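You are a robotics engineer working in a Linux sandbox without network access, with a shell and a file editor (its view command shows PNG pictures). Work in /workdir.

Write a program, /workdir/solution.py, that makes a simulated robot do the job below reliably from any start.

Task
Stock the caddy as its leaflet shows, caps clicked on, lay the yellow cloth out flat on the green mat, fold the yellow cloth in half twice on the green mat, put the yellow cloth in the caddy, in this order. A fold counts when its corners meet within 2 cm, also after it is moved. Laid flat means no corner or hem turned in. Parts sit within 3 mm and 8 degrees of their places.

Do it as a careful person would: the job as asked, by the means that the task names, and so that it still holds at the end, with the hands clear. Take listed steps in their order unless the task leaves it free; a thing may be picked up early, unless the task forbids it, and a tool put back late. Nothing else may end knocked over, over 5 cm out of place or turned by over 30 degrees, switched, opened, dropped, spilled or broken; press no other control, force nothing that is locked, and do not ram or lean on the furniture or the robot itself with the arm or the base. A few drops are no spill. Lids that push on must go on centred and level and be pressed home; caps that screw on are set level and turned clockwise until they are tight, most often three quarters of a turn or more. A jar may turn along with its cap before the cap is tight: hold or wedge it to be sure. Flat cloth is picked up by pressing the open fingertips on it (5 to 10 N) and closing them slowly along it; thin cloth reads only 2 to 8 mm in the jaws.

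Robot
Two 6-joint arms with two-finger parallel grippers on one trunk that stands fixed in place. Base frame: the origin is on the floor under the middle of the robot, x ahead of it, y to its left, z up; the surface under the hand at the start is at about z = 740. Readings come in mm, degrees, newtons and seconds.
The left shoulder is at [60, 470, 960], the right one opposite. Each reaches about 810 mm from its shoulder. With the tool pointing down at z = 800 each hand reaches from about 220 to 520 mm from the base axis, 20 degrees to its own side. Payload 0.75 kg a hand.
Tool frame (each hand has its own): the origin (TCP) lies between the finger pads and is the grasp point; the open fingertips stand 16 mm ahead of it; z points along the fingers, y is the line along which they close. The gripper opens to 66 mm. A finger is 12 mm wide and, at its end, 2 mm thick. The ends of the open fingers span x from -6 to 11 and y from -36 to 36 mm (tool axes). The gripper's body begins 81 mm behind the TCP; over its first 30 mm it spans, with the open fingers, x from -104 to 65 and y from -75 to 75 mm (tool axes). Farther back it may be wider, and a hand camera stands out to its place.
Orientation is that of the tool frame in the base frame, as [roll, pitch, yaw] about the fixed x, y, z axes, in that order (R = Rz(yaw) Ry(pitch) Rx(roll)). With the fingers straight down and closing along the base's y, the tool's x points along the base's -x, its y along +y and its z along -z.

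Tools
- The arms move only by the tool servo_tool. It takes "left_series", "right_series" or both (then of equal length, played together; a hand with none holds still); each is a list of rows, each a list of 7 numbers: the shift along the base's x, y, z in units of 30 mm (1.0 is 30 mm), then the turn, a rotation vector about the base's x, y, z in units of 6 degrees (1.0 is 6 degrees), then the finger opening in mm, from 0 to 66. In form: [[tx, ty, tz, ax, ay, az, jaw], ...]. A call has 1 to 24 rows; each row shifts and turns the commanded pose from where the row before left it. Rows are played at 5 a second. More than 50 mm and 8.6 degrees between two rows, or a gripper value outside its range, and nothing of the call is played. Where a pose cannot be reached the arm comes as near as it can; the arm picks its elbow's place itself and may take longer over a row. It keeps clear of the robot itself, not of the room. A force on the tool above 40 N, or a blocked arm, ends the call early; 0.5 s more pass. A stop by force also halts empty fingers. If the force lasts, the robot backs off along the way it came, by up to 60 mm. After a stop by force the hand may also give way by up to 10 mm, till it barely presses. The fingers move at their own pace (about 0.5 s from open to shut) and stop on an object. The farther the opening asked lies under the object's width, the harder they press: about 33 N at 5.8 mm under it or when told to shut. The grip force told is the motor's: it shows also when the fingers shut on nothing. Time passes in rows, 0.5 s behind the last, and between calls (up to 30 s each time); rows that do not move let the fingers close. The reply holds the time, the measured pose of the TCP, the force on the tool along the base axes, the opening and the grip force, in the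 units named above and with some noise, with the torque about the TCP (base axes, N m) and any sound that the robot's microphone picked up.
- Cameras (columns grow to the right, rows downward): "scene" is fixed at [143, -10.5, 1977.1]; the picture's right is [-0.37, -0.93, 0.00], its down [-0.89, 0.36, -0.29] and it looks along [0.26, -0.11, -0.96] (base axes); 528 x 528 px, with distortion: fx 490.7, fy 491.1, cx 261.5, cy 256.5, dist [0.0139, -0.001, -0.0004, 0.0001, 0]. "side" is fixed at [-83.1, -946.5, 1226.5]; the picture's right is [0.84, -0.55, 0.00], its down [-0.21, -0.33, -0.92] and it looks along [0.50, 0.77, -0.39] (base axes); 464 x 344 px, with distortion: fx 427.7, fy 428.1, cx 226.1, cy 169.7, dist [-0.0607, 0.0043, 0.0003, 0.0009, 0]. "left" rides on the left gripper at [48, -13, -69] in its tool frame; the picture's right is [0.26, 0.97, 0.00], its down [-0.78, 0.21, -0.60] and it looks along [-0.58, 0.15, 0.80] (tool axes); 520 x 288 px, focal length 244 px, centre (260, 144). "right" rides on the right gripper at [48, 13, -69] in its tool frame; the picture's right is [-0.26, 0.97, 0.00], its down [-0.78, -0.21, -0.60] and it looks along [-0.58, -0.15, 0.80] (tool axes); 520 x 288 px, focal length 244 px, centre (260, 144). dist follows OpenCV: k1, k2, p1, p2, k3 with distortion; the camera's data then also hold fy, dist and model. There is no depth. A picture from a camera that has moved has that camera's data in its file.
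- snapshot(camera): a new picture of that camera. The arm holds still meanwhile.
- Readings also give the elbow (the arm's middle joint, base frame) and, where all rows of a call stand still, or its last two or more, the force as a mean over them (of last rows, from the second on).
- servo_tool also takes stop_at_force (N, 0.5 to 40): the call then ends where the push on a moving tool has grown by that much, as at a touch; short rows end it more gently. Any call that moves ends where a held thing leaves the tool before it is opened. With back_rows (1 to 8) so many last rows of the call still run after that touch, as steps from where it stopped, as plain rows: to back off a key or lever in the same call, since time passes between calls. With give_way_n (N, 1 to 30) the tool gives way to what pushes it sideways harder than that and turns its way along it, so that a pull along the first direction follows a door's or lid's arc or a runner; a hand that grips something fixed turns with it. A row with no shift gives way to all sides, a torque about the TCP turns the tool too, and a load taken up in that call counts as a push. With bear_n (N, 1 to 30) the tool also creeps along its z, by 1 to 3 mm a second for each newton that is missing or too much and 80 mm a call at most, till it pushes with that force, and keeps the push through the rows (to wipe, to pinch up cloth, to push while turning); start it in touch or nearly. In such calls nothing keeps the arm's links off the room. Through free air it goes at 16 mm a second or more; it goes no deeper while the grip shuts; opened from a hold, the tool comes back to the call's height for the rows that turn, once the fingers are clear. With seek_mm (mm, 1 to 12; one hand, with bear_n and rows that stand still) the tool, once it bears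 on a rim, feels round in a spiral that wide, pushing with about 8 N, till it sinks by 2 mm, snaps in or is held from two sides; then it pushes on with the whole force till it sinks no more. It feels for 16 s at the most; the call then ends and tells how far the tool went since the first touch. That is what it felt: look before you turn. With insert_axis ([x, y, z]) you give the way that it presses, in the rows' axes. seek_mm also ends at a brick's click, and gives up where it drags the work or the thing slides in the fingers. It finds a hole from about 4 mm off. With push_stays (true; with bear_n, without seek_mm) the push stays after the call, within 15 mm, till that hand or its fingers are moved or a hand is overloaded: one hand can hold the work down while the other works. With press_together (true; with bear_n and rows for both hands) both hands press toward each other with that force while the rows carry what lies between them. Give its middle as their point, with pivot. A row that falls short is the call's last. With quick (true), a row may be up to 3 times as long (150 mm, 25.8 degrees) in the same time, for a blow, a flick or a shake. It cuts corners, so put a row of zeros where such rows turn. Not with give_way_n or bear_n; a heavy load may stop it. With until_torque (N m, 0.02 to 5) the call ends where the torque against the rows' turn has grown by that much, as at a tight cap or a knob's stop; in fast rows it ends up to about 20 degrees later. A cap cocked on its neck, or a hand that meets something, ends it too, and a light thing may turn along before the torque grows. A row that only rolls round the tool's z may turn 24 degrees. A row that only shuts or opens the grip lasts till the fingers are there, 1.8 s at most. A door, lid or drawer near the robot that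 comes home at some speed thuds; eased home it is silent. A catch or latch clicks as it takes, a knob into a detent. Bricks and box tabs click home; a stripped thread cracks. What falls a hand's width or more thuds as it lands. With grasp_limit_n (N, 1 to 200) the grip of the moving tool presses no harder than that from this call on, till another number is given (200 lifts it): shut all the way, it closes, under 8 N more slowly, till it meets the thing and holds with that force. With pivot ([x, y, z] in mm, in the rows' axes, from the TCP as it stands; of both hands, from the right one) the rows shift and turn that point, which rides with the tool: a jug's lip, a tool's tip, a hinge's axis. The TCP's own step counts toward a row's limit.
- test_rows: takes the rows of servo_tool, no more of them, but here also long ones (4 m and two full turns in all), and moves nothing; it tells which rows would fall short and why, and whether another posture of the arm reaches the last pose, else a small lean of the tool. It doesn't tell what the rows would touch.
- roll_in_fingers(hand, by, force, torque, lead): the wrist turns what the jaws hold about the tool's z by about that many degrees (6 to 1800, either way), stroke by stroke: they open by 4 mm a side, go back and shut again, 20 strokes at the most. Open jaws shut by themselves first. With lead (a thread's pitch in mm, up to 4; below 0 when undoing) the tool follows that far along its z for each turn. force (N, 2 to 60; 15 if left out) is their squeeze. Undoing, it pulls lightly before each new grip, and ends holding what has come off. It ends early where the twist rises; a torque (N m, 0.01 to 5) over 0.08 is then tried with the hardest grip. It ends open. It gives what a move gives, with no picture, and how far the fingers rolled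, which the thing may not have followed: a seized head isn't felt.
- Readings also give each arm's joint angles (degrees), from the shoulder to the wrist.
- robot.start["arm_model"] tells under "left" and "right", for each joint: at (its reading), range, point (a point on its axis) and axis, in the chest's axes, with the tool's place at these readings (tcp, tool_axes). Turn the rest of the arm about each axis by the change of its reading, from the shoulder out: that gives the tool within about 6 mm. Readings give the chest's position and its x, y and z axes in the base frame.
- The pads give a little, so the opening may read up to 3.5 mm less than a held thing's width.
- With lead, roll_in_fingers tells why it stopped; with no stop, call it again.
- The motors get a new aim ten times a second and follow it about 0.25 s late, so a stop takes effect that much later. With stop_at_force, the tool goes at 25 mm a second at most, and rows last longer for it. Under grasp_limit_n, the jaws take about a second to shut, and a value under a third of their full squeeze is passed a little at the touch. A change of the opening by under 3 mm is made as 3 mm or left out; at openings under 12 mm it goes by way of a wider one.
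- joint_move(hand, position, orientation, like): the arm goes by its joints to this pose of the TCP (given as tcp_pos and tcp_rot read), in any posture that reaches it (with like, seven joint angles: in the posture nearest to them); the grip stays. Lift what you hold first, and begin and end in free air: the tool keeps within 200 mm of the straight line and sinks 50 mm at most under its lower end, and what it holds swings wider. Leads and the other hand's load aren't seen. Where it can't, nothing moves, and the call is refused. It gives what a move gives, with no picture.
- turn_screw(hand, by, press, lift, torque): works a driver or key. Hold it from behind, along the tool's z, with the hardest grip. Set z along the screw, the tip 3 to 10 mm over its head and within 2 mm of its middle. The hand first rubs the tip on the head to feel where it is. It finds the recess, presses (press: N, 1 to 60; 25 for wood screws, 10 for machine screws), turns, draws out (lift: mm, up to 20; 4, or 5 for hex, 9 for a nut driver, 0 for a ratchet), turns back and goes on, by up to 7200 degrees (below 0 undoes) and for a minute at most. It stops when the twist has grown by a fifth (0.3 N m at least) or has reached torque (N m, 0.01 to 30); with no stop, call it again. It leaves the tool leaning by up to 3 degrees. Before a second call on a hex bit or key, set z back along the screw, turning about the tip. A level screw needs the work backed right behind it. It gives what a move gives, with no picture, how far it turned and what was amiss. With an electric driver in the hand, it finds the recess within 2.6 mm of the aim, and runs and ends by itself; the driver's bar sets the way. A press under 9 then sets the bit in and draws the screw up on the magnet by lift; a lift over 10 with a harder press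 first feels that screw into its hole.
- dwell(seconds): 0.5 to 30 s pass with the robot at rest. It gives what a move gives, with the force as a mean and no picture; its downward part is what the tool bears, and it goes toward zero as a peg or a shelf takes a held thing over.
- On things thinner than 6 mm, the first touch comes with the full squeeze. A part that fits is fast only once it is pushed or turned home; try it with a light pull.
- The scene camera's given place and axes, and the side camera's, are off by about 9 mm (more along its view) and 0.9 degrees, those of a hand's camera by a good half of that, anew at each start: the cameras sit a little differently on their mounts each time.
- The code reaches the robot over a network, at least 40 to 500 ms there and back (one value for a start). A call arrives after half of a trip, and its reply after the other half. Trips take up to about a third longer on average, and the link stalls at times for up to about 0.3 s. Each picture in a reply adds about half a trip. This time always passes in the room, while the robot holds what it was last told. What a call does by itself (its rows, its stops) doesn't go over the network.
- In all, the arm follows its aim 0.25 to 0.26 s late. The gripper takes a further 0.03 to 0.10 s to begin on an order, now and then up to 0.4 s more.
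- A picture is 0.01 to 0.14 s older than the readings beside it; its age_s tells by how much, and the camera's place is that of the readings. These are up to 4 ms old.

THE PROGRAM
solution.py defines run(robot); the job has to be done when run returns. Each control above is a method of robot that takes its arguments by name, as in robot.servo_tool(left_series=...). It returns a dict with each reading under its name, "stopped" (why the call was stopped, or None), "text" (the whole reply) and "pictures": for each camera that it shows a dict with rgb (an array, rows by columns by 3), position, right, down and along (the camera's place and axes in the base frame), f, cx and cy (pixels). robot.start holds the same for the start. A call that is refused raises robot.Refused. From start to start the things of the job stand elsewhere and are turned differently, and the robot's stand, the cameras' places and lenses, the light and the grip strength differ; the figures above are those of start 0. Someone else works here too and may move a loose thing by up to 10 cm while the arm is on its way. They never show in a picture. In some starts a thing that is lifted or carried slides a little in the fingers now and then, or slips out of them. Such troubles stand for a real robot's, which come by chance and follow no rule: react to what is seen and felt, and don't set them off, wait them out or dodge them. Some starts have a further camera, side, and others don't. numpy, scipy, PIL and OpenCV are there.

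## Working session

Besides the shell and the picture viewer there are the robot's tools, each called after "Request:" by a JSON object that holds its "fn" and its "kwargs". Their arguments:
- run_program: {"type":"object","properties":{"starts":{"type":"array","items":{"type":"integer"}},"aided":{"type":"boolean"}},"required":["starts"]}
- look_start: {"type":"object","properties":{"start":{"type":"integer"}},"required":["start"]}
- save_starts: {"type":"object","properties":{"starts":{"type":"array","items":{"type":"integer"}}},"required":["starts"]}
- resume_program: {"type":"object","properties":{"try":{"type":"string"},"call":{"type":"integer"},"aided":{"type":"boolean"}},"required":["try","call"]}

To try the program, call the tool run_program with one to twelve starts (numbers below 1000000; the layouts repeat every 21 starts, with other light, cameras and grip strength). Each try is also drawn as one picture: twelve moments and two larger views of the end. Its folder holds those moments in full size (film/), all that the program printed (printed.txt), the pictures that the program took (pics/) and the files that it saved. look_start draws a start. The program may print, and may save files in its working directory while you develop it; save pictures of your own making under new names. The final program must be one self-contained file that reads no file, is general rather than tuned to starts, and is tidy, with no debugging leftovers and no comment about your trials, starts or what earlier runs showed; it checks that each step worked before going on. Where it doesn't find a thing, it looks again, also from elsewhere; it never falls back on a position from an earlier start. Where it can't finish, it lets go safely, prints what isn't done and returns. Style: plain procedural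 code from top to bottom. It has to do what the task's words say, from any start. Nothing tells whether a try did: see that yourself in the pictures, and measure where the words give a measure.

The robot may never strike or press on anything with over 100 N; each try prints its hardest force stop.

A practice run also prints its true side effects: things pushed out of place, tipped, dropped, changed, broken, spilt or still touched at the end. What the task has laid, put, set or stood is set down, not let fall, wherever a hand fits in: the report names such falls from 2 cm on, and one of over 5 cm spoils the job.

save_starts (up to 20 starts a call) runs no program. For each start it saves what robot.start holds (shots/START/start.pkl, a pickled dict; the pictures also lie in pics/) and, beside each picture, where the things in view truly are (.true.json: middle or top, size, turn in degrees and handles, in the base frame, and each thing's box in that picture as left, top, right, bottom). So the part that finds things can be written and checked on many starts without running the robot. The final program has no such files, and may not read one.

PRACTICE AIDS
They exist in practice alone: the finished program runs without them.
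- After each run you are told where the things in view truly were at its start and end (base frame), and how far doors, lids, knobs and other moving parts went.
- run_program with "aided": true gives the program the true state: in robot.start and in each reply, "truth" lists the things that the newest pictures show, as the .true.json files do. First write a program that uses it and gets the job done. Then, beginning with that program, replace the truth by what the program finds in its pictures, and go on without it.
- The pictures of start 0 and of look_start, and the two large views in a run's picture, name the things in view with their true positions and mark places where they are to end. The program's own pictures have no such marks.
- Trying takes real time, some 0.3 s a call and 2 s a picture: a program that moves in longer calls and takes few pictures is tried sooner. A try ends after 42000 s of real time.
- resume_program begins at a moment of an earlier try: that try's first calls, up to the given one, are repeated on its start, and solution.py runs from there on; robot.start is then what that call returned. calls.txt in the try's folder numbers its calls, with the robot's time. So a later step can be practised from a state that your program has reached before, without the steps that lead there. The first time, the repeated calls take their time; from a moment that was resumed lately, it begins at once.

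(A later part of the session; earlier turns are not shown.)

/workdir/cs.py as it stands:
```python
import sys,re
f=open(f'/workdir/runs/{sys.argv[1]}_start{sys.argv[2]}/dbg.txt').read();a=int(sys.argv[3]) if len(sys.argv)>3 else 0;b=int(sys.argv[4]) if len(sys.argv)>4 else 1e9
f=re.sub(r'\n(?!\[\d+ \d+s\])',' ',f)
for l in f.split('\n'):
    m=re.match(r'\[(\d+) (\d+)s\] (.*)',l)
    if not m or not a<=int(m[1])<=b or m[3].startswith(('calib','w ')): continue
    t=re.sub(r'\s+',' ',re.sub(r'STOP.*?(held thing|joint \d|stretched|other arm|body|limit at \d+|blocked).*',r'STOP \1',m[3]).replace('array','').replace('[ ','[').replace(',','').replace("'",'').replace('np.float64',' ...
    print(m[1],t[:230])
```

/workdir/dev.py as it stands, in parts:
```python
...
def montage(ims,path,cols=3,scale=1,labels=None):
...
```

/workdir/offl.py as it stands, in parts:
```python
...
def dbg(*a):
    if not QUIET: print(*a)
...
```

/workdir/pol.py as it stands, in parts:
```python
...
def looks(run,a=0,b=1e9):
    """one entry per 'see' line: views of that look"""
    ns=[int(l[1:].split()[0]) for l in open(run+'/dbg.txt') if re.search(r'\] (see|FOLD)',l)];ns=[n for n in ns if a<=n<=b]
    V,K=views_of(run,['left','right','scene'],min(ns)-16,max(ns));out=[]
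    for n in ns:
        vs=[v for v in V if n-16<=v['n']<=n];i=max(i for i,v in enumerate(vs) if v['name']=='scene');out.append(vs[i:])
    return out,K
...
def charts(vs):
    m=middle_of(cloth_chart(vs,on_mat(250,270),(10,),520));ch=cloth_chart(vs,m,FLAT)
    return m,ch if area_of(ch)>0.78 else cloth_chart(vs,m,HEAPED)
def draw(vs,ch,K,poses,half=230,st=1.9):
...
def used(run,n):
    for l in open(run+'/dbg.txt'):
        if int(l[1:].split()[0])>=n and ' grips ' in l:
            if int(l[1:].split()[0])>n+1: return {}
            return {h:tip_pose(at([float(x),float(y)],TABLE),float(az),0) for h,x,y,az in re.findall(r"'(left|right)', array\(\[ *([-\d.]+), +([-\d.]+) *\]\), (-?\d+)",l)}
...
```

```bash
cd /workdir && cat src/main.py exp/g1.py exp/g2.py exp/f9.py exp/cl.py src/motion.py
```

```text
# ---------------------------------------------------------------- the job

def prepare():
    """Finds the caddy, calibrates both arms and the scene camera on it, and finds the parts."""
    swing(PARKED, OPEN)
    S["caddy"], views = search_caddy(look("scene"))[0], []
    for hand in ("right", "left"):
        for _ in range(3):
            seen, fitting = calibrate(hand, hand == "right")
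            if fitting >= 3:
                break
        if fitting < 2:
            raise Stuck("the caddy was not found")
        views += seen + survey(hand)
        swing({hand: PARKED[hand]})
    S["leaflet"] = S["caddy"][0] + 158
    learn_scene()
    note_parts(views)


def run(robot):
    begin(robot)
    try:
        prepare()
        for name in PROFILES:
            stock(name)
        rise("right", 930)
        stow_cloth()
        print("The caddy is stocked, and the cloth lies folded in it.")
    except Stuck as problem:
        left_over = [name for name in PROFILES if name not in S["seated"]] + ["cloth"]
        print(f"Not finished: {problem}. Still to be put in the caddy: {', '.join(left_over)}.")
    try:
        for hand in HANDS:
            rise(hand, 930)
        swing(PARKED, OPEN)
    except Stuck as problem:
        print(f"The hands could not be drawn back: {problem}.")
NAMES=dict(bottle='blue spray bottle',tube='swab tube',brush='yellow dusting brush',puffer='red air puffer',cap='orange spray cap',lid='green swab lid')
KNOWN={}
def remember():
    for t in LOG.truth or []: KNOWN[t['name']]=t
def true_off(name):
    t,c=true(NAMES[name]),true('white cleaning')
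    if t and c: return (np.array(t['centre'])-c['centre'])[:2]-HOLES[CLOSES.get(name,name)],t['centre'][2]-height_of(name)/2-740-SEAT_HEIGHT[name],t.get('tilt')
def W(p):
    return from_caddy(np.array(p,float)-at(KNOWN['c0'],TABLE),KNOWN['caddy0'])
def report(tag):
    remember(); c=KNOWN.get('yellow cloth')
    if c and 'c0' in KNOWN: dbg(tag,W(c['own_corners']).round().astype(int).tolist(),c['lies_open'],c['top_z'],[reading(h,'gripper_width') for h in HANDS])
    else: dbg(tag,[[0,0,740]],0,740)
def shots():
    look('scene')
    try: look('side')
    except Stuck: pass
def setup(robot):
    begin(robot); remember(); prepare(); remember()
    if 'white cleaning caddy' in KNOWN: KNOWN['c0']=KNOWN['white cleaning caddy']['centre'][:2]; KNOWN['caddy0']=S['caddy'].copy()
def run(robot):
    setup(robot)
    k=int(robot.start['left_tcp_pos'][0]*10)%2
    S.update(rounds=13, asym=(0,22)[k], slacks=lambda a:{1:(1.5,99,99,99,99)[a],2:99}); print('asym',S['asym'])
    for name in PROFILES:
        try: stock(name)
        except Stuck as e: print(e)
        dbg("DONE", name, true_off(name))
    rise("right", 930); print('stocked',S['seated'])
    try: stow_cloth(); print('stowed')
    except Stuck as e: print(e)
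    swing(PARKED,OPEN); look_from('right', viewpoint('right', from_caddy(np.array([-29., 0, 10])), 10, 25, 380)); report('END')
def take_end(end, inward, down=4.5, asym=20, opening=50, inside=44, h='left'):
    R = turn(down * np.cross(inward, UP)) @ tool_frame(0, 0); s = np.sin(np.radians(down))
    pose = pose_with(FINGERTIP, end + (inside - opening / 2) * inward + opening / 2 * s * UP, R)
    swing({'right': PARKED['right']}); swing({h: shifted(pose, 60 * UP)}, opening); touch_down({h: pose}, 2)
    jaws = np.arange(SHUT, opening - 3, 4)[::-1]; row = [*((asym * inward - opening / 4 * s * UP) / len(jaws) / 30), 0, 0, 0]
    send({h: np.array([[*row, j] for j in jaws])}, grasp_limit_n=200); still([h], [SHUT] * 2)
    report('pinched'); dbg('tip', tip_of('left') - end)
    return at(tip_of('left'), TABLE)
Y = towards(90)
def tp(place, tilt=0): return carried('left', place, turn([-tilt, 0, 0]) @ tool_frame(0, 0))
def fold_d(asym):
    c = corners(); y0, y1 = np.sort(c[:, 1])[:2].mean(), np.sort(c[:, 1])[2:].mean(); x = c[:, 0].mean() - 72
    p = take_end(at([x, y0], TABLE), Y, asym=asym); shots(); look('left')
    travel = y1 - 32 - p[1]
    arc = [tp(p + s * travel * Y + z * UP, t) for s, z, t in ((.08, 40, 10), (.28, 72, 25), (.5, 80, 40), (.72, 66, 50), (.9, 38, 50), (1, 18, 50))]
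    go('left', *arc[:3], step=18); shots(); report('mid')
    go('left', *arc[3:], step=18); shots(); look('left'); report('over'); dbg('tip', tip_of('left'))
    up = tool_pose('left')[1][:, 1]; up = up * np.sign(up[2])
    send({'left': np.array([[*(up * 5 / 30), 0, 0, 0, j] for j in (11, 21, 31, 41)])}); S['jaw']['left'] = 41; shots(); look('left'); report('open')
    go('left', shifted(tool_pose('left'), 50 * Y), step=12); report('away'); lift_off(['left']); swing(PARKED, OPEN); shots(); report('FOLD2')
def run(robot):
    restore(robot)
    p = take_end(at([380, 167], TABLE), -Y, asym=0)
    go('left', tp(p + 12 * Y + 14 * UP), tp(p + 125 * Y + 14 * UP), step=24); let_go(['left'], rise=50); report('moved')
    fold_d(16)
NAMES=dict(bottle='blue spray bottle',tube='swab tube',brush='yellow dusting brush',puffer='red air puffer',cap='orange spray cap',lid='green swab lid')
KNOWN={}
def true_off(name): return None
def remember():
    for t in LOG.truth or []: KNOWN[t['name']]=t
def W(p):
    return from_caddy(np.array(p,float)-at(KNOWN['c0'],TABLE))
def corners():
    remember(); return W(KNOWN['yellow cloth']['own_corners'])
def report(tag):
    remember(); c=KNOWN['yellow cloth']
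    dbg(tag,corners().round().astype(int).tolist(),c['lies_open'],c['top_z'],[reading(h,'gripper_width') for h in HANDS],{k:v for k,v in c.items() if k not in ('name','centre','corners','top_z','own_corners','lies_open','box')} or '')
def quick_prepare(robot,clear=True):
    begin(robot); S.update(feet={},seated=[]); remember()
    e=TAB[str([int(v) for v in KNOWN['yellow cloth']['centre'][:2]])]; KNOWN.update(e['things']); KNOWN['start']=e['start']
    KNOWN['c0']=KNOWN['white cleaning caddy']['centre'][:2]; S['caddy']=np.array(e['caddy'])
    for h in HANDS: S['model'][h]=np.array(e[h][0]); S['gain'][h]=np.array(e[h][1])
    S['leaflet']=S['caddy'][0]+158; swing(PARKED,OPEN)
    if not clear: return
    k=0
    for n,full in NAMES.items():
        if full in KNOWN and KNOWN[full]['centre'][1]>KNOWN['c0'][1]+60:
            f=at(W(KNOWN[full]['centre']),TABLE); az=radial('right',f)
            lean=next(l for l in range(0,50,5) if strain('right',shifted(grip_pose(n,f,az,l),110*UP))<100)
            g=grip_pose(n,f,az,lean); rise('right',900); swing({'right':(at(g[0],900),g[1])},OPEN); descend('right',g,(30,0)); still(['right'],[0]); rise('right',930)
            swing({'right':(np.array([480,S['caddy'][1]-230,900.]),tool_frame(0,0))}); still(['right'],[OPEN]); k+=1
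    rise('right',930); swing(PARKED,OPEN)
def lean_for(hand,places,az,least=0):
    return next((l for l in range(least,60,3) if all(strain(hand,tip_pose(p,az,l))<100 and np.linalg.norm(tip_pose(p,az,l)[0]-HAND_LENGTH*tool_frame(az,l)[:,2]-SHOULDER[hand])<585 for p in places)),45)
def shots():
    look('scene')
    try: look('side')
    except Stuck: pass
def overview(cy):
    swing(PARKED,OPEN); shots()
    look_from('left',viewpoint('left',np.array([430,cy,TABLE]),-45,-15,480)); swing({'left':PARKED['left']})
def release(hands,up=60):
    still(hands,[25]); follow({h:[shifted(tool_pose(h),up*UP)] for h in hands})
# ---------------------------------------------------------------- moving the arms

PLAY = np.array([0.05, 0.55, 0.45, 0.15, 0.15, 0.0])  # how far each joint trails its command through friction
STIFFNESS = np.array([5.0, 5, 4, 2.5, 2, 2.5])  # N m for each degree that a joint is held back


class Stuck(Exception):
    """The step at hand cannot be carried on."""


def call(tool, **arguments):
    try:
        reply = getattr(S["robot"], tool)(**arguments)
    except S["robot"].Refused as refusal:
        raise Stuck(f"{tool} was refused: {refusal}")
    if "time" in reply:
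        S["reading"] = reply
    return reply


def reading(hand, name):
    return S["reading"][f"{hand}_{name}"]


def read_joints(hand):
    mirror = 1 if hand == "right" else -1
    return np.delete(reading(hand, "joint angles"), 2) * np.array([mirror, 1, 1, mirror, 1, mirror])


def tool_pose(hand):
    """Where the tool truly is: the readings with the calibration applied."""
    q, model = read_joints(hand), S["model"][hand]
    p, R = chain(hand, q + model[:6])[2]
    return p + model[6:9] + reading(hand, "tcp_pos") - chain(hand, q)[2][0], R


def true_joints(hand):
    return joints_at(hand, tool_pose(hand), read_joints(hand))


def joints_at(hand, pose, near=None):
    return joints_for(hand, (pose[0] - S["model"][hand][6:9], pose[1]), near)


def wrist_span(hand, pose):
    return np.linalg.norm(pose[0] - HAND_LENGTH * pose[1][:, 2] - SHOULDER[hand] - S["model"][hand][6:9])


def reachable(hand, pose):
    return within_limits(hand, joints_at(hand, pose))


def command_for(hand, q):
    """The pose to ask for so that the joints stand at q, against their friction and the push that is wanted."""
    axes, points, (tcp, _) = chain(hand, q)
    give = np.cross(axes, tcp - points) @ S["push"][hand] / 1000 / STIFFNESS
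    return chain(hand, q - S["model"][hand][:6] + PLAY * S["play"][hand] + give)[2]


def rows_for(hand, joints, push=None):
    """Rows that lead a hand from where it is through these joint angles, building up a push (N) on the way."""
    q, rows = true_joints(hand), []
    last = command_for(hand, q)
    pushes = np.linspace(S["push"][hand], np.zeros(3) if push is None else push, len(joints) + 1)[1:]
    for goal, S["push"][hand] in zip(joints, pushes):
        S["play"][hand] = np.clip(S["play"][hand] + (goal - q) / 0.15, -1, 1)
        q, pose = goal, command_for(hand, goal)
        rows.append(np.r_[(pose[0] - last[0]) / 30, turn_vector(pose[1] @ last[1].T) / 6, S["jaw"][hand]])
        last = pose
    return np.array(rows)


def send(rows, **options):
    """Plays rows for one hand or both. True if all of them ran."""
    count = len(next(iter(rows.values())))
    split = {hand: [] for hand in rows}
    for i in range(count):
        parts = max(int(max(np.linalg.norm(r[i, :3]) * 30 / 49, np.linalg.norm(r[i, 3:6]) * 6 / 8.4)) + 1
                    for r in rows.values())
        for hand, r in rows.items():
            split[hand] += [[float(v) for v in (*(r[i, :6] / parts), r[i, 6])]] * parts
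    for first in range(0, len(next(iter(split.values()))), 24):
        series = {hand + "_series": r[first:first + 24] for hand, r in split.items()}
        reply = call("servo_tool", **series, **options)
        S["sounds"] += " ".join(str(value) for key, value in reply.items() if "sound" in key or "heard" in key)
        if reply["stopped"] or any("out of reach" in key for key in reply):
            dbg("STOP", reply["stopped"], [(k, v) for k, v in reply.items() if "out of reach" in k])
            for hand in rows:
                S["play"][hand], S["push"][hand] = np.zeros(6), np.zeros(3)
            return False
    return True


def steps_between(a, b, step):
    turned = np.linalg.norm(turn_vector(b[1] @ a[1].T))
    return int(max(np.linalg.norm(b[0] - a[0]) / step, turned / min(7.0, step / 3))) + 1


def follow(paths, step=38.0, jaws=None, rest=0, push=None, **options):
    """Moves hands in straight lines through their lists of poses, in time with each other, then rests for some rows."""
    S["jaw"].update(jaws or {})
    last = {hand: tool_pose(hand) for hand in paths}
    joints = {hand: [true_joints(hand)] for hand in paths}
    for goals in zip(*paths.values()):
        goals = dict(zip(paths, goals))
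        count = max(steps_between(last[hand], goals[hand], step) for hand in paths)
        for hand in paths:
            for k in range(1, count + 1):
                joints[hand].append(joints_at(hand, blend(last[hand], goals[hand], k / count), joints[hand][-1]))
        last = goals
    return send({hand: rows_for(hand, q[1:] + q[-1:] * rest, push) for hand, q in joints.items()}, **options)


def go(hand, *poses, jaw=None, **options):
    return follow({hand: poses}, jaws=None if jaw is None else {hand: jaw}, **options)


def sweep(goals):
    """Moves hands by their joints, straight from where these stand to where they must. True if all rows ran."""
    ends = {hand: (true_joints(hand), joints_at(hand, pose)) for hand, pose in goals.items()}
    count = 1
    for hand, (a, b) in ends.items():
        way = [chain(hand, a + (b - a) * s)[2] for s in np.linspace(0, 1, 7)]
        count = max(count, int(6 * max(max(np.linalg.norm(v[0] - u[0]) / 44,
                                           np.linalg.norm(turn_vector(v[1] @ u[1].T)) / 7.8)
                                       for u, v in zip(way, way[1:]))) + 1)
    shares = np.arange(1, count + 1)[:, None] / count
    return send({hand: rows_for(hand, a + (b - a) * shares) for hand, (a, b) in ends.items()})


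def swing(goals, jaw=None):
    """Moves hands through free air by their joints, which also unwinds the wrists. True if they have got there."""
    def astray(hand):
        return np.abs(true_joints(hand) - joints_at(hand, goals[hand])).max()

    if jaw is not None:
        S["jaw"].update({hand: jaw for hand in goals})
    if goals and not sweep(goals):
        for hand in [*goals, *goals]:
            if astray(hand) > 4:
                sweep({hand: goals[hand]})
    for hand in goals:
        if astray(hand) > 25:
            q = joints_at(hand, goals[hand]) - S["model"][hand][:6]
            p, R = chain(hand, q)[2]
            mirror = 1 if hand == "right" else -1
            like = np.insert(q * np.array([mirror, 1, 1, mirror, 1, mirror]), 2, 0.0)
            try:
                call("joint_move", hand=hand, position=p.tolist(), like=like.tolist(),
                     orientation=Rotation.from_matrix(R).as_euler("xyz", degrees=True).tolist())
            except Stuck:
                return False
    return all(astray(hand) < 8 for hand in goals)


def press(hands, force):
    """Has hands that touch something bear straight down on it with this force, without sliding."""
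    return send({hand: rows_for(hand, [true_joints(hand)] * 3, -force * UP) for hand in hands})


def still(hands, jaws, **options):
    """Rows that only work the fingers, one for each opening in `jaws`."""
    for hand in hands:
        S["jaw"][hand] = jaws[-1]
    return send({hand: np.c_[np.zeros((len(jaws), 6)), jaws] for hand in hands}, **options)


def shifted(pose, by):
    return pose[0] + by, pose[1]


def pose_with(point, place, R):
    """The pose that brings a point given in the tool's frame to a place."""
    return place - R @ point, R
```

```bash
cd /workdir && cat rs.py && python3 rs.py 022 032 | head -130; ls runs | tail -30
```

```text
# rs.py RUN.. : two-hand rounds: which true corners were held, and what came of it
import sys,re,glob,subprocess,numpy as np
def arr(s): return np.array([[float(v) for v in c.split()] for c in s.strip('[]').split('|')])
rows=[]
for run in sys.argv[1:]:
  for d in sorted(glob.glob(f'runs/{run}_start*')):
    st=d.split('start')[1]
    out=subprocess.run(['python3','cs.py',run,st],capture_output=True,text=True).stdout.split('\n');R=[]
    for l in out:
        m=re.match(r'(\d+) (see \d+|gave up|FOLD\d|END) (\[\[.*\]\]) ([\d.]+) ([\d.]+)',l)
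        if m: R.append(dict(tag=m[2],c=arr(m[3]),a=float(m[4]),p={},slid=0,s=0))
        elif R and ' pinch ' in l:
            for h,p,w in re.findall(r'(left|right) \(\[(.*?)\]\) ([\d.]+)',l): R[-1]['p'][h]=(np.array(p.split(),float),float(w))
        elif R and ' slid ' in l: R[-1]['slid']+=1
        elif R and 'stretched' in l: R[-1]['s']=l.split()[-1]
    for i,(a,b) in enumerate(zip(R,R[1:])):
        if a['tag'].startswith('see') and b['tag'].startswith(('see','gave')) and len(a['p'])==2 and min(w for p,w in a['p'].values())>1:
            k=[];ds=[]
            for h in('left','right'):
                D=np.linalg.norm(a['c'][:,:2]-a['p'][h][0][:2],axis=1);k.append(D.argmin());ds.append(D.min())
            rel=('same','adj','diag','adj')[(k[0]-k[1])%4]
            sd=np.linalg.norm(b['c'][:,:2]-np.roll(b['c'],-1,0)[:,:2],axis=1)
            j=k[0] if (k[1]-k[0])%4==1 else k[1]
            rows.append((rel,max(ds),f"{run}/{st}/{a['tag'][4:]} {rel} d{ds[0]:.0f},{ds[1]:.0f} w{a['p']['left'][1]},{a['p']['right'][1]} s{a['s']} {a['a']}->{b['a']} sides(held first) {np.roll(sd,-j).round().astype(int)}"))
for r in sorted(rows): print(r[2])
032/29/9 adj d15,23 w3.1,2.3 s221 0.41->0.73 sides(held first) [232 203 273 225]
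032/33/10 adj d24,13 w9.0,2.9 s226 0.37->0.65 sides(held first) [233 224 131 175]
032/41/1 adj d16,28 w11.1,4.9 s336 0.29->0.42 sides(held first) [192 177 217 222]
032/30/2 adj d18,29 w7.5,2.1 s220 0.53->0.91 sides(held first) [218 250 249 234]
022/9/8 adj d34,31 w6.6,2.4 s260 0.95->0.86 sides(held first) [279 258 295 257]
032/32/9 adj d34,28 w2.0,2.6 s274 0.44->0.65 sides(held first) [249 267  98 286]
032/25/3 adj d36,22 w1.8,2.1 s299 0.35->0.49 sides(held first) [219 233 250 215]
032/34/9 adj d14,37 w12.1,3.7 s159 0.67->0.67 sides(held first) [159 246 248 213]
022/13/2 adj d37,34 w2.4,4.9 s269 0.59->0.89 sides(held first) [292 258 286 254]
022/7/3 adj d34,37 w2.2,7.3 s268 0.59->0.86 sides(held first) [292 254 290 258]
032/24/10 adj d38,35 w2.9,3.0 s223 0.41->0.43 sides(held first) [194 205 183 219]
022/6/1 adj d30,38 w9.5,2.5 s217 0.52->0.92 sides(held first) [242 279 286 262]
032/41/7 adj d39,36 w2.4,2.4 s260 0.96->0.86 sides(held first) [288 253 267 259]
022/14/6 adj d35,39 w2.6,2.6 s270 0.62->0.87 sides(held first) [294 243 287 255]
032/39/8 adj d24,39 w2.2,2.6 s225 0.35->0.89 sides(held first) [215 266 276 252]
022/3/1 adj d39,38 w3.1,2.6 s250 0.4->0.87 sides(held first) [283 259 296 264]
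032/30/11 adj d25,40 w6.3,7.2 s307 0.33->0.38 sides(held first) [232 111 216 203]
032/33/1 adj d40,29 w5.8,2.6 s226 0.32->0.61 sides(held first) [274 194 277  73]
032/38/2 adj d18,40 w3.5,2.7 s204 0.62->0.71 sides(held first) [237 281 274 160]
022/5/3 adj d40,11 w2.8,3.1 s224 0.46->0.51 sides(held first) [257 265 277 276]
032/25/9 adj d40,41 w2.1,2.1 s231 0.99->0.94 sides(held first) [283 252 283 294]
022/5/8 adj d27,41 w3.4,2.2 s256 0.99->0.71 sides(held first) [283 193 244 255]
032/25/5 adj d42,33 w15.9,11.4 s239 0.33->0.86 sides(held first) [262 251 277 284]
032/30/6 adj d42,38 w2.4,2.4 s262 0.97->0.81 sides(held first) [279 168 255 243]
022/7/1 adj d43,39 w7.0,2.2 s238 0.49->0.6 sides(held first) [245 146 183 265]
032/38/4 adj d43,39 w9.2,13.5 s232 0.3->0.43 sides(held first) [278 284 239 266]
032/32/7 adj d38,44 w2.6,2.6 s289 0.46->0.39 sides(held first) [276 241 170  61]
022/5/6 adj d45,28 w1.7,2.8 s198 0.4->0.91 sides(held first) [292 240 269 278]
022/9/4 adj d45,27 w9.4,2.4 s216 0.5->0.86 sides(held first) [254 288 270 250]
032/39/5 adj d14,48 w2.9,2.2 s291 0.46->0.54 sides(held first) [253 148 260 253]
022/9/6 adj d35,48 w2.4,2.4 s251 0.98->0.86 sides(held first) [279 270 278 256]
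022/2/7 adj d49,30 w2.8,2.8 s167 0.41->0.45 sides(held first) [237 231 274 254]
032/41/3 adj d50,33 w5.4,2.4 s232 0.45->0.79 sides(held first) [286 235 237 260]
032/23/3 adj d34,50 w2.7,3.1 s246 0.44->0.51 sides(held first) [237 110 157 260]
022/2/2 adj d50,9 w8.4,4.0 s355 0.33->0.36 sides(held first) [282 223 167 154]
032/34/8 adj d52,22 w12.4,2.5 s203 0.41->0.67 sides(held first) [179 255 216 218]
022/14/1 adj d53,14 w10.7,3.2 s252 0.36->0.44 sides(held first) [273  62 206 206]
032/38/9 adj d54,4 w6.5,3.0 s226 0.53->0.66 sides(held first) [280 198 262 145]
022/13/1 adj d39,55 w3.1,3.5 s247 0.47->0.59 sides(held first) [219 178 298  90]
032/25/5 adj d44,57 w2.1,7.0 s254 0.3->0.41 sides(held first) [274 118 218 234]
032/32/5 adj d58,27 w10.2,3.0 s200 0.32->0.43 sides(held first) [243 267 243 241]
032/38/5 adj d60,32 w2.4,3.8 s201 0.43->0.44 sides(held first) [258 221 257 257]
032/41/7 adj d61,39 w2.7,3.2 s162 0.51->0.55 sides(held first) [237 227 114 218]
032/29/11 adj d62,48 w13.5,2.6 s230 0.41->0.65 sides(held first) [273 188 244 109]
022/14/5 adj d65,39 w2.9,2.9 s239 0.49->0.62 sides(held first) [250  82 256 261]
022/7/2 adj d67,41 w3.7,2.2 s214 0.6->0.59 sides(held first) [237  91 283 254]
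022/11/7 adj d68,26 w2.4,3.6 s177 0.41->0.42 sides(held first) [240 242 254 239]
032/38/6 adj d69,14 w10.3,4.9 s183 0.44->0.4 sides(held first) [276 196 220 244]
032/24/8 adj d72,41 w2.5,2.5 s236 0.34->0.67 sides(held first) [262  86 256 257]
022/2/3 adj d82,39 w4.7,2.5 s196 0.36->0.74 sides(held first) [183 262 271 282]
022/14/4 adj d71,83 w7.0,11.9 s260 0.41->0.49 sides(held first) [200  62 186 101]
022/2/5 adj d85,12 w2.5,4.3 s185 0.43->0.42 sides(held first) [245 232 259 276]
032/38/1 adj d31,87 w8.9,3.2 s212 0.43->0.62 sides(held first) [213 221 261 118]
022/10/5 adj d129,129 w2.7,3.6 s288 0.26->0.26 sides(held first) [ 81 174 136  53]
022/10/4 adj d125,133 w3.6,3.6 s325 0.26->0.26 sides(held first) [ 81 174 136  53]
022/1/2 adj d141,44 w4.5,2.4 s229 0.27->0.27 sides(held first) [146  71  82 183]
022/1/6 adj d34,147 w2.4,3.1 s206 0.27->0.27 sides(held first) [ 82 183 146  71]
022/1/3 adj d148,51 w15.0,11.2 s215 0.27->0.27 sides(held first) [ 71  82 183 146]
022/10/6 adj d157,115 w2.5,2.9 s324 0.26->0.26 sides(held first) [ 81 174 136  53]
022/10/7 adj d122,173 w2.7,3.6 s331 0.26->0.26 sides(held first) [ 81 174 136  53]
022/1/8 adj d102,192 w2.4,2.4 s237 0.27->0.27 sides(held first) [ 71  82 183 146]
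022/19/7 adj d197,185 w3.0,2.4 s262 0.23->0.23 sides(held first) [ 71 184 169  71]
022/1/5 adj d224,42 w10.8,2.8 s257 0.27->0.27 sides(held first) [ 71  82 183 146]
022/19/2 adj d234,172 w3.8,6.1 s289 0.23->0.23 sides(held first) [ 71 184 169  71]
022/19/3 adj d238,159 w2.7,3.8 s292 0.23->0.23 sides(held first) [ 71 184 169  71]
022/19/1 adj d288,94 w6.1,1.9 s328 0.23->0.23 sides(held first) [ 71  71 184 169]
032/33/2 diag d28,19 w5.8,2.6 s256 0.61->0.52 sides(held first) [278  64 278 171]
032/31/11 diag d27,38 w8.2,2.3 s287 0.35->0.46 sides(held first) [246 273 232 250]
032/25/1 diag d35,39 w10.1,2.3 s312 0.32->0.34 sides(held first) [263  62  38 239]
022/9/3 diag d40,37 w3.1,2.8 s342 0.71->0.5 sides(held first) [255 258 223 228]
022/9/2 diag d24,41 w2.8,2.4 s182 0.38->0.71 sides(held first) [292 245 182 210]
022/11/4 diag d24,42 w10.6,2.9 s315 0.37->0.35 sides(held first) [227 163 160 146]
032/25/9 diag d12,42 w16.4,5.7 s336 0.35->0.3 sides(held first) [142 187 258  48]
032/31/7 diag d28,42 w2.0,8.9 s337 0.29->0.43 sides(held first) [268 168 261 215]
022/11/8 diag d33,44 w2.9,6.7 s343 0.42->0.38 sides(held first) [211 147 153 244]
032/33/11 diag d45,12 w5.6,2.9 s266 0.65->0.55 sides(held first) [247 244 121 164]
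032/24/1 diag d41,45 w9.8,2.2 s355 0.53->0.44 sides(held first) [270 243 207 268]
032/33/5 diag d24,47 w4.6,2.4 s276 0.35->0.46 sides(held first) [273 202 222 265]
022/11/3 diag d27,47 w10.8,2.4 s322 0.46->0.37 sides(held first) [210 156 213 158]
022/5/1 diag d11,48 w2.2,2.2 s319 0.31->0.43 sides(held first) [258 222 172 270]
022/2/4 diag d48,40 w2.2,3.1 s363 0.74->0.43 sides(held first) [197 288 250 178]
032/29/5 diag d21,48 w9.1,2.9 s297 0.42->0.39 sides(held first) [228 220 165 175]
032/24/5 diag d49,49 w8.2,2.5 s257 0.43->0.48 sides(held first) [162 132 170 219]
032/23/1 diag d17,51 w2.4,3.7 s286 0.28->0.56 sides(held first) [185 180 199 288]
022/2/6 diag d33,52 w2.2,3.1 s349 0.42->0.41 sides(held first) [159 241 252 186]
022/5/2 diag d40,53 w7.3,2.8 s337 0.43->0.46 sides(held first) [173 254 286 183]
022/11/5 diag d6,54 w8.2,2.2 s292 0.35->0.39 sides(held first) [263 192 205 212]
022/11/6 diag d58,43 w2.9,12.0 s311 0.39->0.41 sides(held first) [240 234 237 231]
032/34/6 diag d32,60 w2.5,2.8 s320 0.43->0.44 sides(held first) [250 230 207 231]
022/2/8 diag d67,40 w4.0,3.4 s279 0.45->0.41 sides(held first) [230 206 196 258]
032/23/7 diag d62,72 w2.4,3.4 s298 0.4->0.48 sides(held first) [281 190 264 161]
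022/5/5 diag d72,45 w3.1,1.7 s318 0.52->0.4 sides(held first) [216 231 238 249]
032/39/6 diag d34,74 w2.9,2.2 s299 0.54->0.52 sides(held first) [258 162 277 242]
032/38/11 diag d75,38 w9.7,11.9 s294 0.34->0.46 sides(held first) [281 172 182 253]
032/41/6 diag d13,81 w6.5,2.7 s261 0.37->0.51 sides(held first) [257 235 246 149]
022/5/4 diag d82,37 w4.2,2.0 s306 0.51->0.52 sides(held first) [239 221 231 286]
032/39/3 diag d49,82 w2.9,2.9 s303 0.42->0.39 sides(held first) [207  68  95 293]
032/32/11 diag d38,89 w10.9,7.6 s240 0.51->0.45 sides(held first) [ 91 272 250 181]
032/31/2 diag d35,94 w14.9,2.3 s307 0.43->0.47 sides(held first) [202 203 184 284]
032/38/7 diag d106,54 w5.1,4.3 s248 0.4->0.3 sides(held first) [167 225 213 169]
022/10/3 diag d109,56 w3.1,2.3 s345 0.26->0.26 sides(held first) [136  53  81 174]
022/10/2 same d169,51 w3.4,3.6 s142 0.26->0.26 sides(held first) [ 53  81 174 136]
022/10/8 same d169,17 w4.4,4.2 s206 0.26->0.26 sides(held first) [ 81 174 136  53]
022/10/1 same d186,65 w3.8,2.7 s280 0.26->0.26 sides(held first) [ 53  81 174 136]
022/1/1 same d247,51 w9.8,2.4 s253 0.27->0.27 sides(held first) [ 71  82 183 146]
022/19/8 same d278,92 w2.4,2.2 s238 0.23->0.23 sides(held first) [ 71 184 169  71]
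022_start5
022_start6
022_start7
022_start9
023_start3
024_start6
025_start3
026_start6
027_start3
028_start6
029_start3
030_start6
031_start6
032_start23
032_start24
032_start25
032_start29
032_start30
032_start31
032_start32
032_start33
032_start34
032_start38
032_start39
032_start41
033_start6
034_start6
035_start6
036_start6
037_start6
```

```bash
cd /workdir && cat nf.py pol.py t29.py cq.py; cat devlog.py
```

```text
# nf.py RUN:START:from:to ... : orthophotos of looks, larger
from pol import *
import offl;offl.QUIET=True
ims=[];lab=[]
for spec in sys.argv[1:]:
    r,st,a,b=spec.split(':');run=f'runs/{r}_start{st}';L=[l for l in open(run+'/dbg.txt') if '] see' in l]
    t=lambda l:int(l[1:].split()[0]);ns=[int(l[1:].split()[0]) for l in L if int(a)<=t(l)<=int(b)]
    sets,K=looks(run,min(ns),max(ns))
    for vs in sets:
        m,ch=charts(vs);ims.append(draw(vs,ch,K,used(run,vs[-1]['n']),190,1.45));lab.append(f"{st}/{vs[-1]['n']}")
montage(ims,'v/a.jpg',cols=int(os.environ.get('COLS',6)),labels=lab)
# pol.py RUN START[:from:to]... : run the grip choice offline on logged looks -> v/a.jpg
from offl import *
import sys,time,re,ast
def looks(run,a=0,b=1e9):
    """one entry per 'see' line: views of that look"""
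    ns=[int(l[1:].split()[0]) for l in open(run+'/dbg.txt') if re.search(r'\] (see|FOLD)',l)];ns=[n for n in ns if a<=n<=b]
    V,K=views_of(run,['left','right','scene'],min(ns)-16,max(ns));out=[]
    for n in ns:
        vs=[v for v in V if n-16<=v['n']<=n];i=max(i for i,v in enumerate(vs) if v['name']=='scene');out.append(vs[i:])
    return out,K
def truth_of(vs,K):
    c=[t for v in vs for t in v['truth'] or [] if t['name']=='yellow cloth']
    return from_caddy(np.array(c[-1]['own_corners'])-at(K['c0'],TABLE),K.get('caddy0')) if c else None
def charts(vs):
    m=middle_of(cloth_chart(vs,on_mat(250,270),(10,),520));ch=cloth_chart(vs,m,FLAT)
    return m,ch if area_of(ch)>0.78 else cloth_chart(vs,m,HEAPED)
def draw(vs,ch,K,poses,half=230,st=1.9):
    v=vs[-2];m=middle_of(ch);s=np.arange(-half,half,st);X,Y=np.meshgrid(m[0]-s,m[1]-s,indexing='ij')
    im=cv2.remap(v['rgb'],project(v,np.dstack([X,Y,np.full_like(X,746)])).astype(np.float32),None,cv2.INTER_CUBIC)
    g=im.astype(np.float32);L=g[...,0];y=(g[...,0]>g[...,2]*1.5)&(g[...,0]>g[...,1])
    if y.sum()>100:
        lo,hi=np.percentile(L[y],(1,99.5));g[y]=(np.clip((L[y]-lo)/(hi-lo+1e-3),0,1)[:,None]*0.7+0.3)*[255,225,90]
    im=np.ascontiguousarray(g.astype(np.uint8))
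    f=lambda p:np.stack([m[1]-p[...,1]+half,m[0]-p[...,0]+half],-1)/st
    o=outline_of(ch);dots(im,f(o[::3]),(255,255,255),.5)
    for i,c in tips_of(o): u=f(o[i]);cv2.putText(im,'%d'%c,(int(u[0]),int(u[1])),0,.33,(0,255,255),1)
    c=truth_of(vs,K)
    if c is not None:
        for i,q in enumerate(c): u=f(q);dots(im,u,(0,0,0),2.5);cv2.putText(im,'ABCD'[i],(int(u[0])-11,int(u[1])-3),0,.4,(0,0,0),1)
    for h,(p,R) in (poses or {}).items(): dots(im,f(np.array([p+R@[5,y,16] for y in(-23,23)])),(255,0,0) if h=='left' else (0,80,255),2.5)
    return im
def used(run,n):
    for l in open(run+'/dbg.txt'):
        if int(l[1:].split()[0])>=n and ' grips ' in l:
            if int(l[1:].split()[0])>n+1: return {}
            return {h:tip_pose(at([float(x),float(y)],TABLE),float(az),0) for h,x,y,az in re.findall(r"'(left|right)', array\(\[ *([-\d.]+), +([-\d.]+) *\]\), (-?\d+)",l)}
if __name__=='__main__':
    ims=[];lab=[];import offl;offl.QUIET=True
    for spec in sys.argv[2:]:
        st,*ab=map(int,spec.split(':'));run=f'runs/{sys.argv[1]}_start{st}';sets,K=looks(run,*ab)
        for vs in sets:
            m,ch=charts(vs);poses=used(run,vs[-1]['n'])
            if os.environ.get('NEW'): b=best_pair(ch,[]);poses=b and b[0]
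            ims.append(draw(vs,ch,K,poses));lab.append(f"{st}/{vs[-1]['n']}")
    montage(ims,'v/a.jpg',cols=int(os.environ.get('COLS',7)),labels=lab)
from pol import *
import offl; offl.QUIET=True
sets,K=looks('runs/032_start29',280,470)
for vs in sets:
    m,ch=charts(vs);depth=depth_map(ch);out=[]
    for cost,a,b,clean in likely_hems(outline_of(ch),[])[:3]:
        for order in (1,-1):
            tips=dict(zip(HANDS,(a,b)[::order]));along=unit(tips['right']-tips['left'])
            if along[1]<0.2:
                g={h:top_grip(h,depth,tips[h],heading(s*along),range(-60,61,15)) for h,s in LEFTWARD.items()}
                out.append((round(cost),round(np.linalg.norm(a-b)),round(heading(along)),[round(x[0]) for x in g.values()],round(hands_apart({h:x[1] for h,x in g.items()}))))
    print(vs[-1]['n'],out)
import sys,re,subprocess
for st in sys.argv[2:]:
    out=subprocess.run(['python3','cs.py',sys.argv[1],st],capture_output=True,text=True).stdout.split('\n')
    print('== start',st); line=''
    for l in out:
        m=re.match(r'(\d+) (see \d+|gave up|FOLD\d|END|hang|laid) (\[\[.*\]\]) ([\d.]+) ([\d.]+)',l)
        if m:
            if line: print(line)
            z=[int(c.split()[2])-740 for c in m[3].strip('[]').split('|')]
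            line=f'{m[1]} {m[2]} {m[4]} top{float(m[5])-740:.0f} '+(str(z) if m[2].startswith(('see','gave')) else m[3])
        elif ' area ' in l: line+=' fl'+l.split()[4]
        elif ' hem ' in l: line+=' hem '+'/'.join(l.split()[2:4])
        elif ' pinch ' in l: line+=' '+' '.join(a[0].upper()+b for a,b in re.findall(r'(left|right) \(\[.*?\]\) ([\d.]+)',l))
        elif ' slid ' in l: line+=' slid'
        elif 'STOP' in l and 'held thing' not in l: line+=' STOP'
        elif 'stretched' in l: line+=' str'+l.split()[-1]
        elif ' lost ' in l and l.split()[-1]!='0': line+=' lost'+l.split()[-1]
        elif ' width ' in l or 'transfer' in l or 'fold' in l: line+=' '+' '.join(l.split()[1:])
    print(line)

# ---- dev logging (not part of the final program)
import pickle as _pk
class _Log:
    def __init__(s, r):
        s._r = r; s.Refused = r.Refused; s.start = r.start; s.n = 0; s.truth = r.start.get('truth'); s.t = 0
        s._g = open('state.pkl', 'wb'); s._f = open('log.pkl', 'wb'); s._w('start', {}, r.start)
    def _w(s, name, kw, rep):
        _pk.dump((s.n, name, kw, rep), s._f); s._f.flush()
    def __getattr__(s, name):
        f = getattr(s._r, name)
        def g(**kw):
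            rep = f(**kw); s.n += 1
            if rep.get('truth'): s.truth = rep['truth']
            s.t = rep.get('time', s.t)
            s._w(name, kw, rep)
            _pk.dump((s.n, ({k: v for k, v in S.items() if k not in ('robot', 'fingers', 'FIT', 'views', 'slacks')}, globals().get('KNOWN'))), s._g); s._g.flush()
            return rep
        return g
_run = run
def run(robot):
    import builtins
    lg = _Log(robot)
    globals()['LOG'] = lg
    globals()['print'] = lambda *a, **k: builtins.print('[%d %.0fs]' % (lg.n, lg.t), *a, flush=True, **k)
    np.set_printoptions(precision=1, suppress=True, linewidth=200)
    _run(lg)
def dbg(*a):
    import builtins
    with open('dbg.txt','a') as f: builtins.print('[%d %.0fs]' % (LOG.n, LOG.t), *a, file=f)
def true(name):
    for t in LOG.truth or []:
        if name in t['name']: return t
def restore(robot):
    import base64
    st, known = min(_pk.loads(base64.b64decode(_STATE)), key=lambda e: abs(e[0] - robot.start['time']))[1]
    S.clear(); S.update(st); S['robot'] = robot
    if 'time' in robot.start: S['reading'] = robot.start
    if known: KNOWN.update(known)
```

```bash
cd /workdir
cat offl.py; cat > ms.py <<'E'
# ms.py LO HI RUN.. : orthophotos of all looks with LO <= lies_open <= HI
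from pol import *
import offl,glob,subprocess;offl.QUIET=True
lo,hi=map(float,sys.argv[1:3]);ims=[];lab=[]
for r in sys.argv[3:]:
  for run in sorted(glob.glob(f'runs/{r}_start*')):
    st=run.split('start')[1];L=[l for l in open(run+'/dbg.txt') if '] see' in l]
    A=[(int(l[1:].split()[0]),l.split()[3],float(l.split(']] ')[1].split()[0])) for l in L if ']] ' in l]
    for k,(n,tag,a) in enumerate(A):
        if lo<=a<=hi:
            try:
                sets,K=looks(run,n,n);vs=sets[0];m,ch=charts(vs);ims.append(draw(vs,ch,K,used(run,vs[-1]['n']),215,1.9));lab.append(f"{st}/{tag} {a}>{A[k+1][2] if k+1<len(A) else ''}")
            except Exception as e: print(run,n,e)
montage(ims,'v/a.jpg',cols=int(os.environ.get('COLS',7)),labels=lab);print(len(ims))
E
time python3 ms.py 0.55 0.8 022 032
```

```text
# offline helpers: load the source modules without a robot
from dev import *
import os
def dbg(*a):
    if not QUIET: print(*a)
QUIET=False
for m in ('kin','cam','motion','calib','survey','parts','stock','cloth','fold','main'):
    if os.path.exists(f'/workdir/src/{m}.py'): exec(open(f'/workdir/src/{m}.py').read())
class FakeRobot:
    Refused=RuntimeError
    def __init__(s,start): s.start=start
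    def snapshot(s,camera): return {'pictures':{camera:s.pic}}
def view_of(p):
    S['reading']=p['read'];S['robot'].pic=p
    v=look(p['cam']);v['n']=p['n'];v['truth']=p.get('truth');return v
def fresh(run):
    L=load(run);begin(FakeRobot(L[0][3]));return L
def dots(im,px,c=(255,0,255),r=1):
    for u in np.reshape(px,(-1,2)):
        if abs(u).max()<2000: cv2.circle(im,(int(u[0]*16),int(u[1]*16)),int(r*16),c,-1,cv2.LINE_AA,4)
    return im
def views_of(run,cams=None,a=0,b=1e9):
    L=fresh(run);st=[]
    with open(run+'/state.pkl','rb') as f:
        while True:
            try: st.append(pickle.load(f))
            except EOFError: break
    rb=S['robot'];S.update(st[-1][1][0]);S['robot']=rb
    return [view_of(p) for p in pics(run,cams) if a<=p['n']<=b and p['read'] is not None],st[-1][1][1]
23
real	0m22.836s
user	0m18.934s
sys	0m1.927s
```

View /workdir/v/a.jpg

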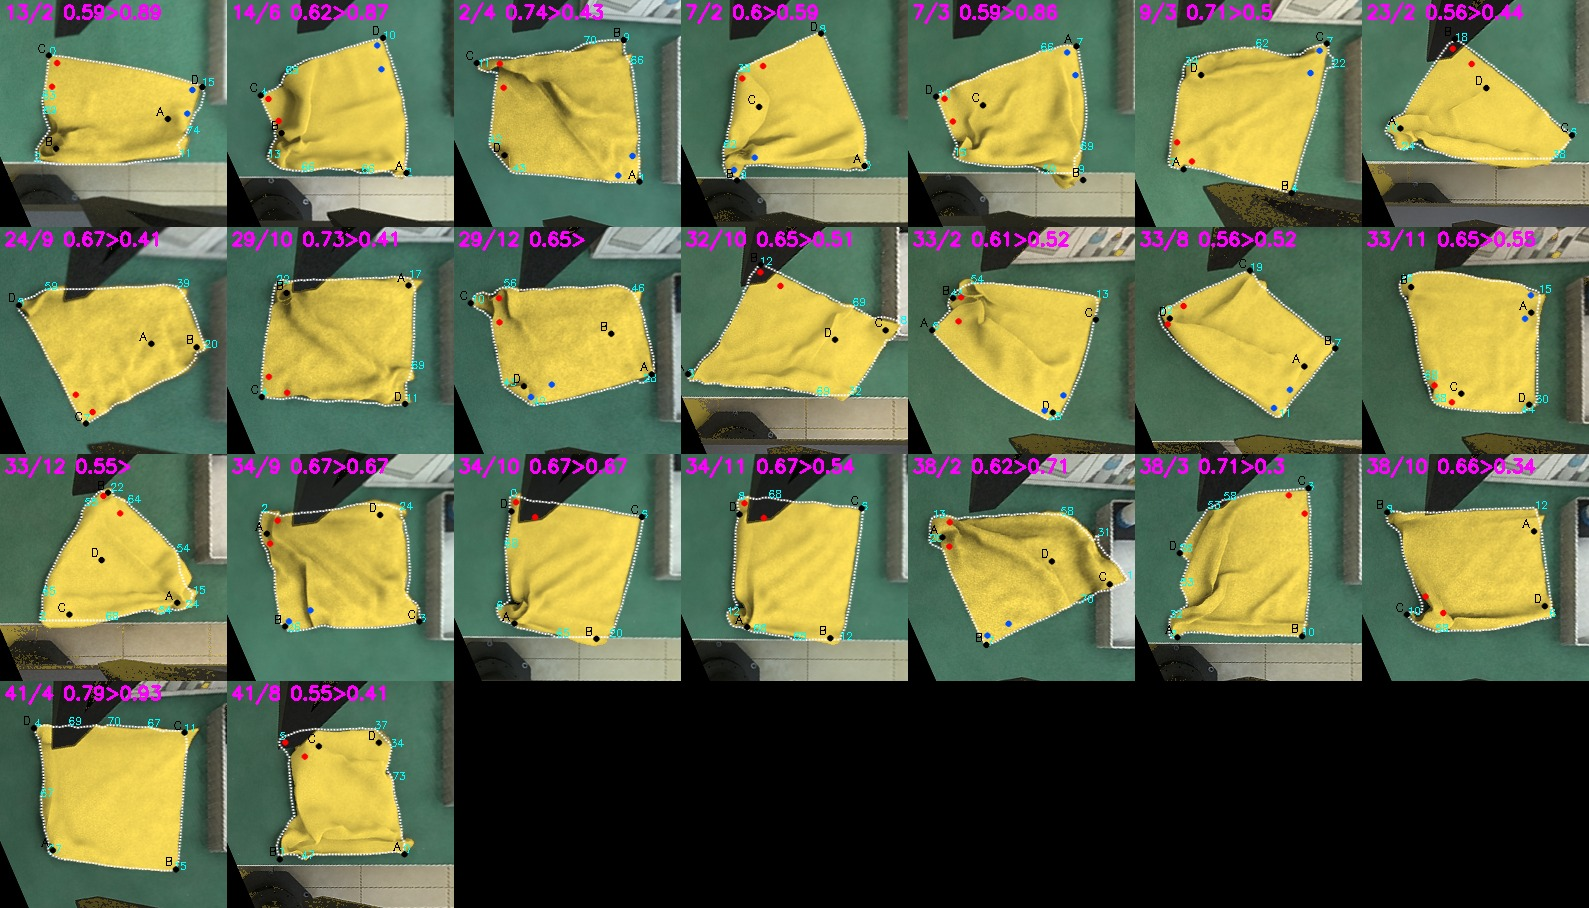

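```bash
cd /workdir && sed -i 's/if lo<=a<=hi:/if lo<=a<=hi and tag in os.environ.get("TAGS",tag).split():/' ms.py && TAGS="0 1" python3 ms.py 0.2 0.6 032 && cp v/a.jpg v/b.jpg && TAGS="1 2 3" python3 ms.py 0.28 0.549 022
```

```text
27
18
```

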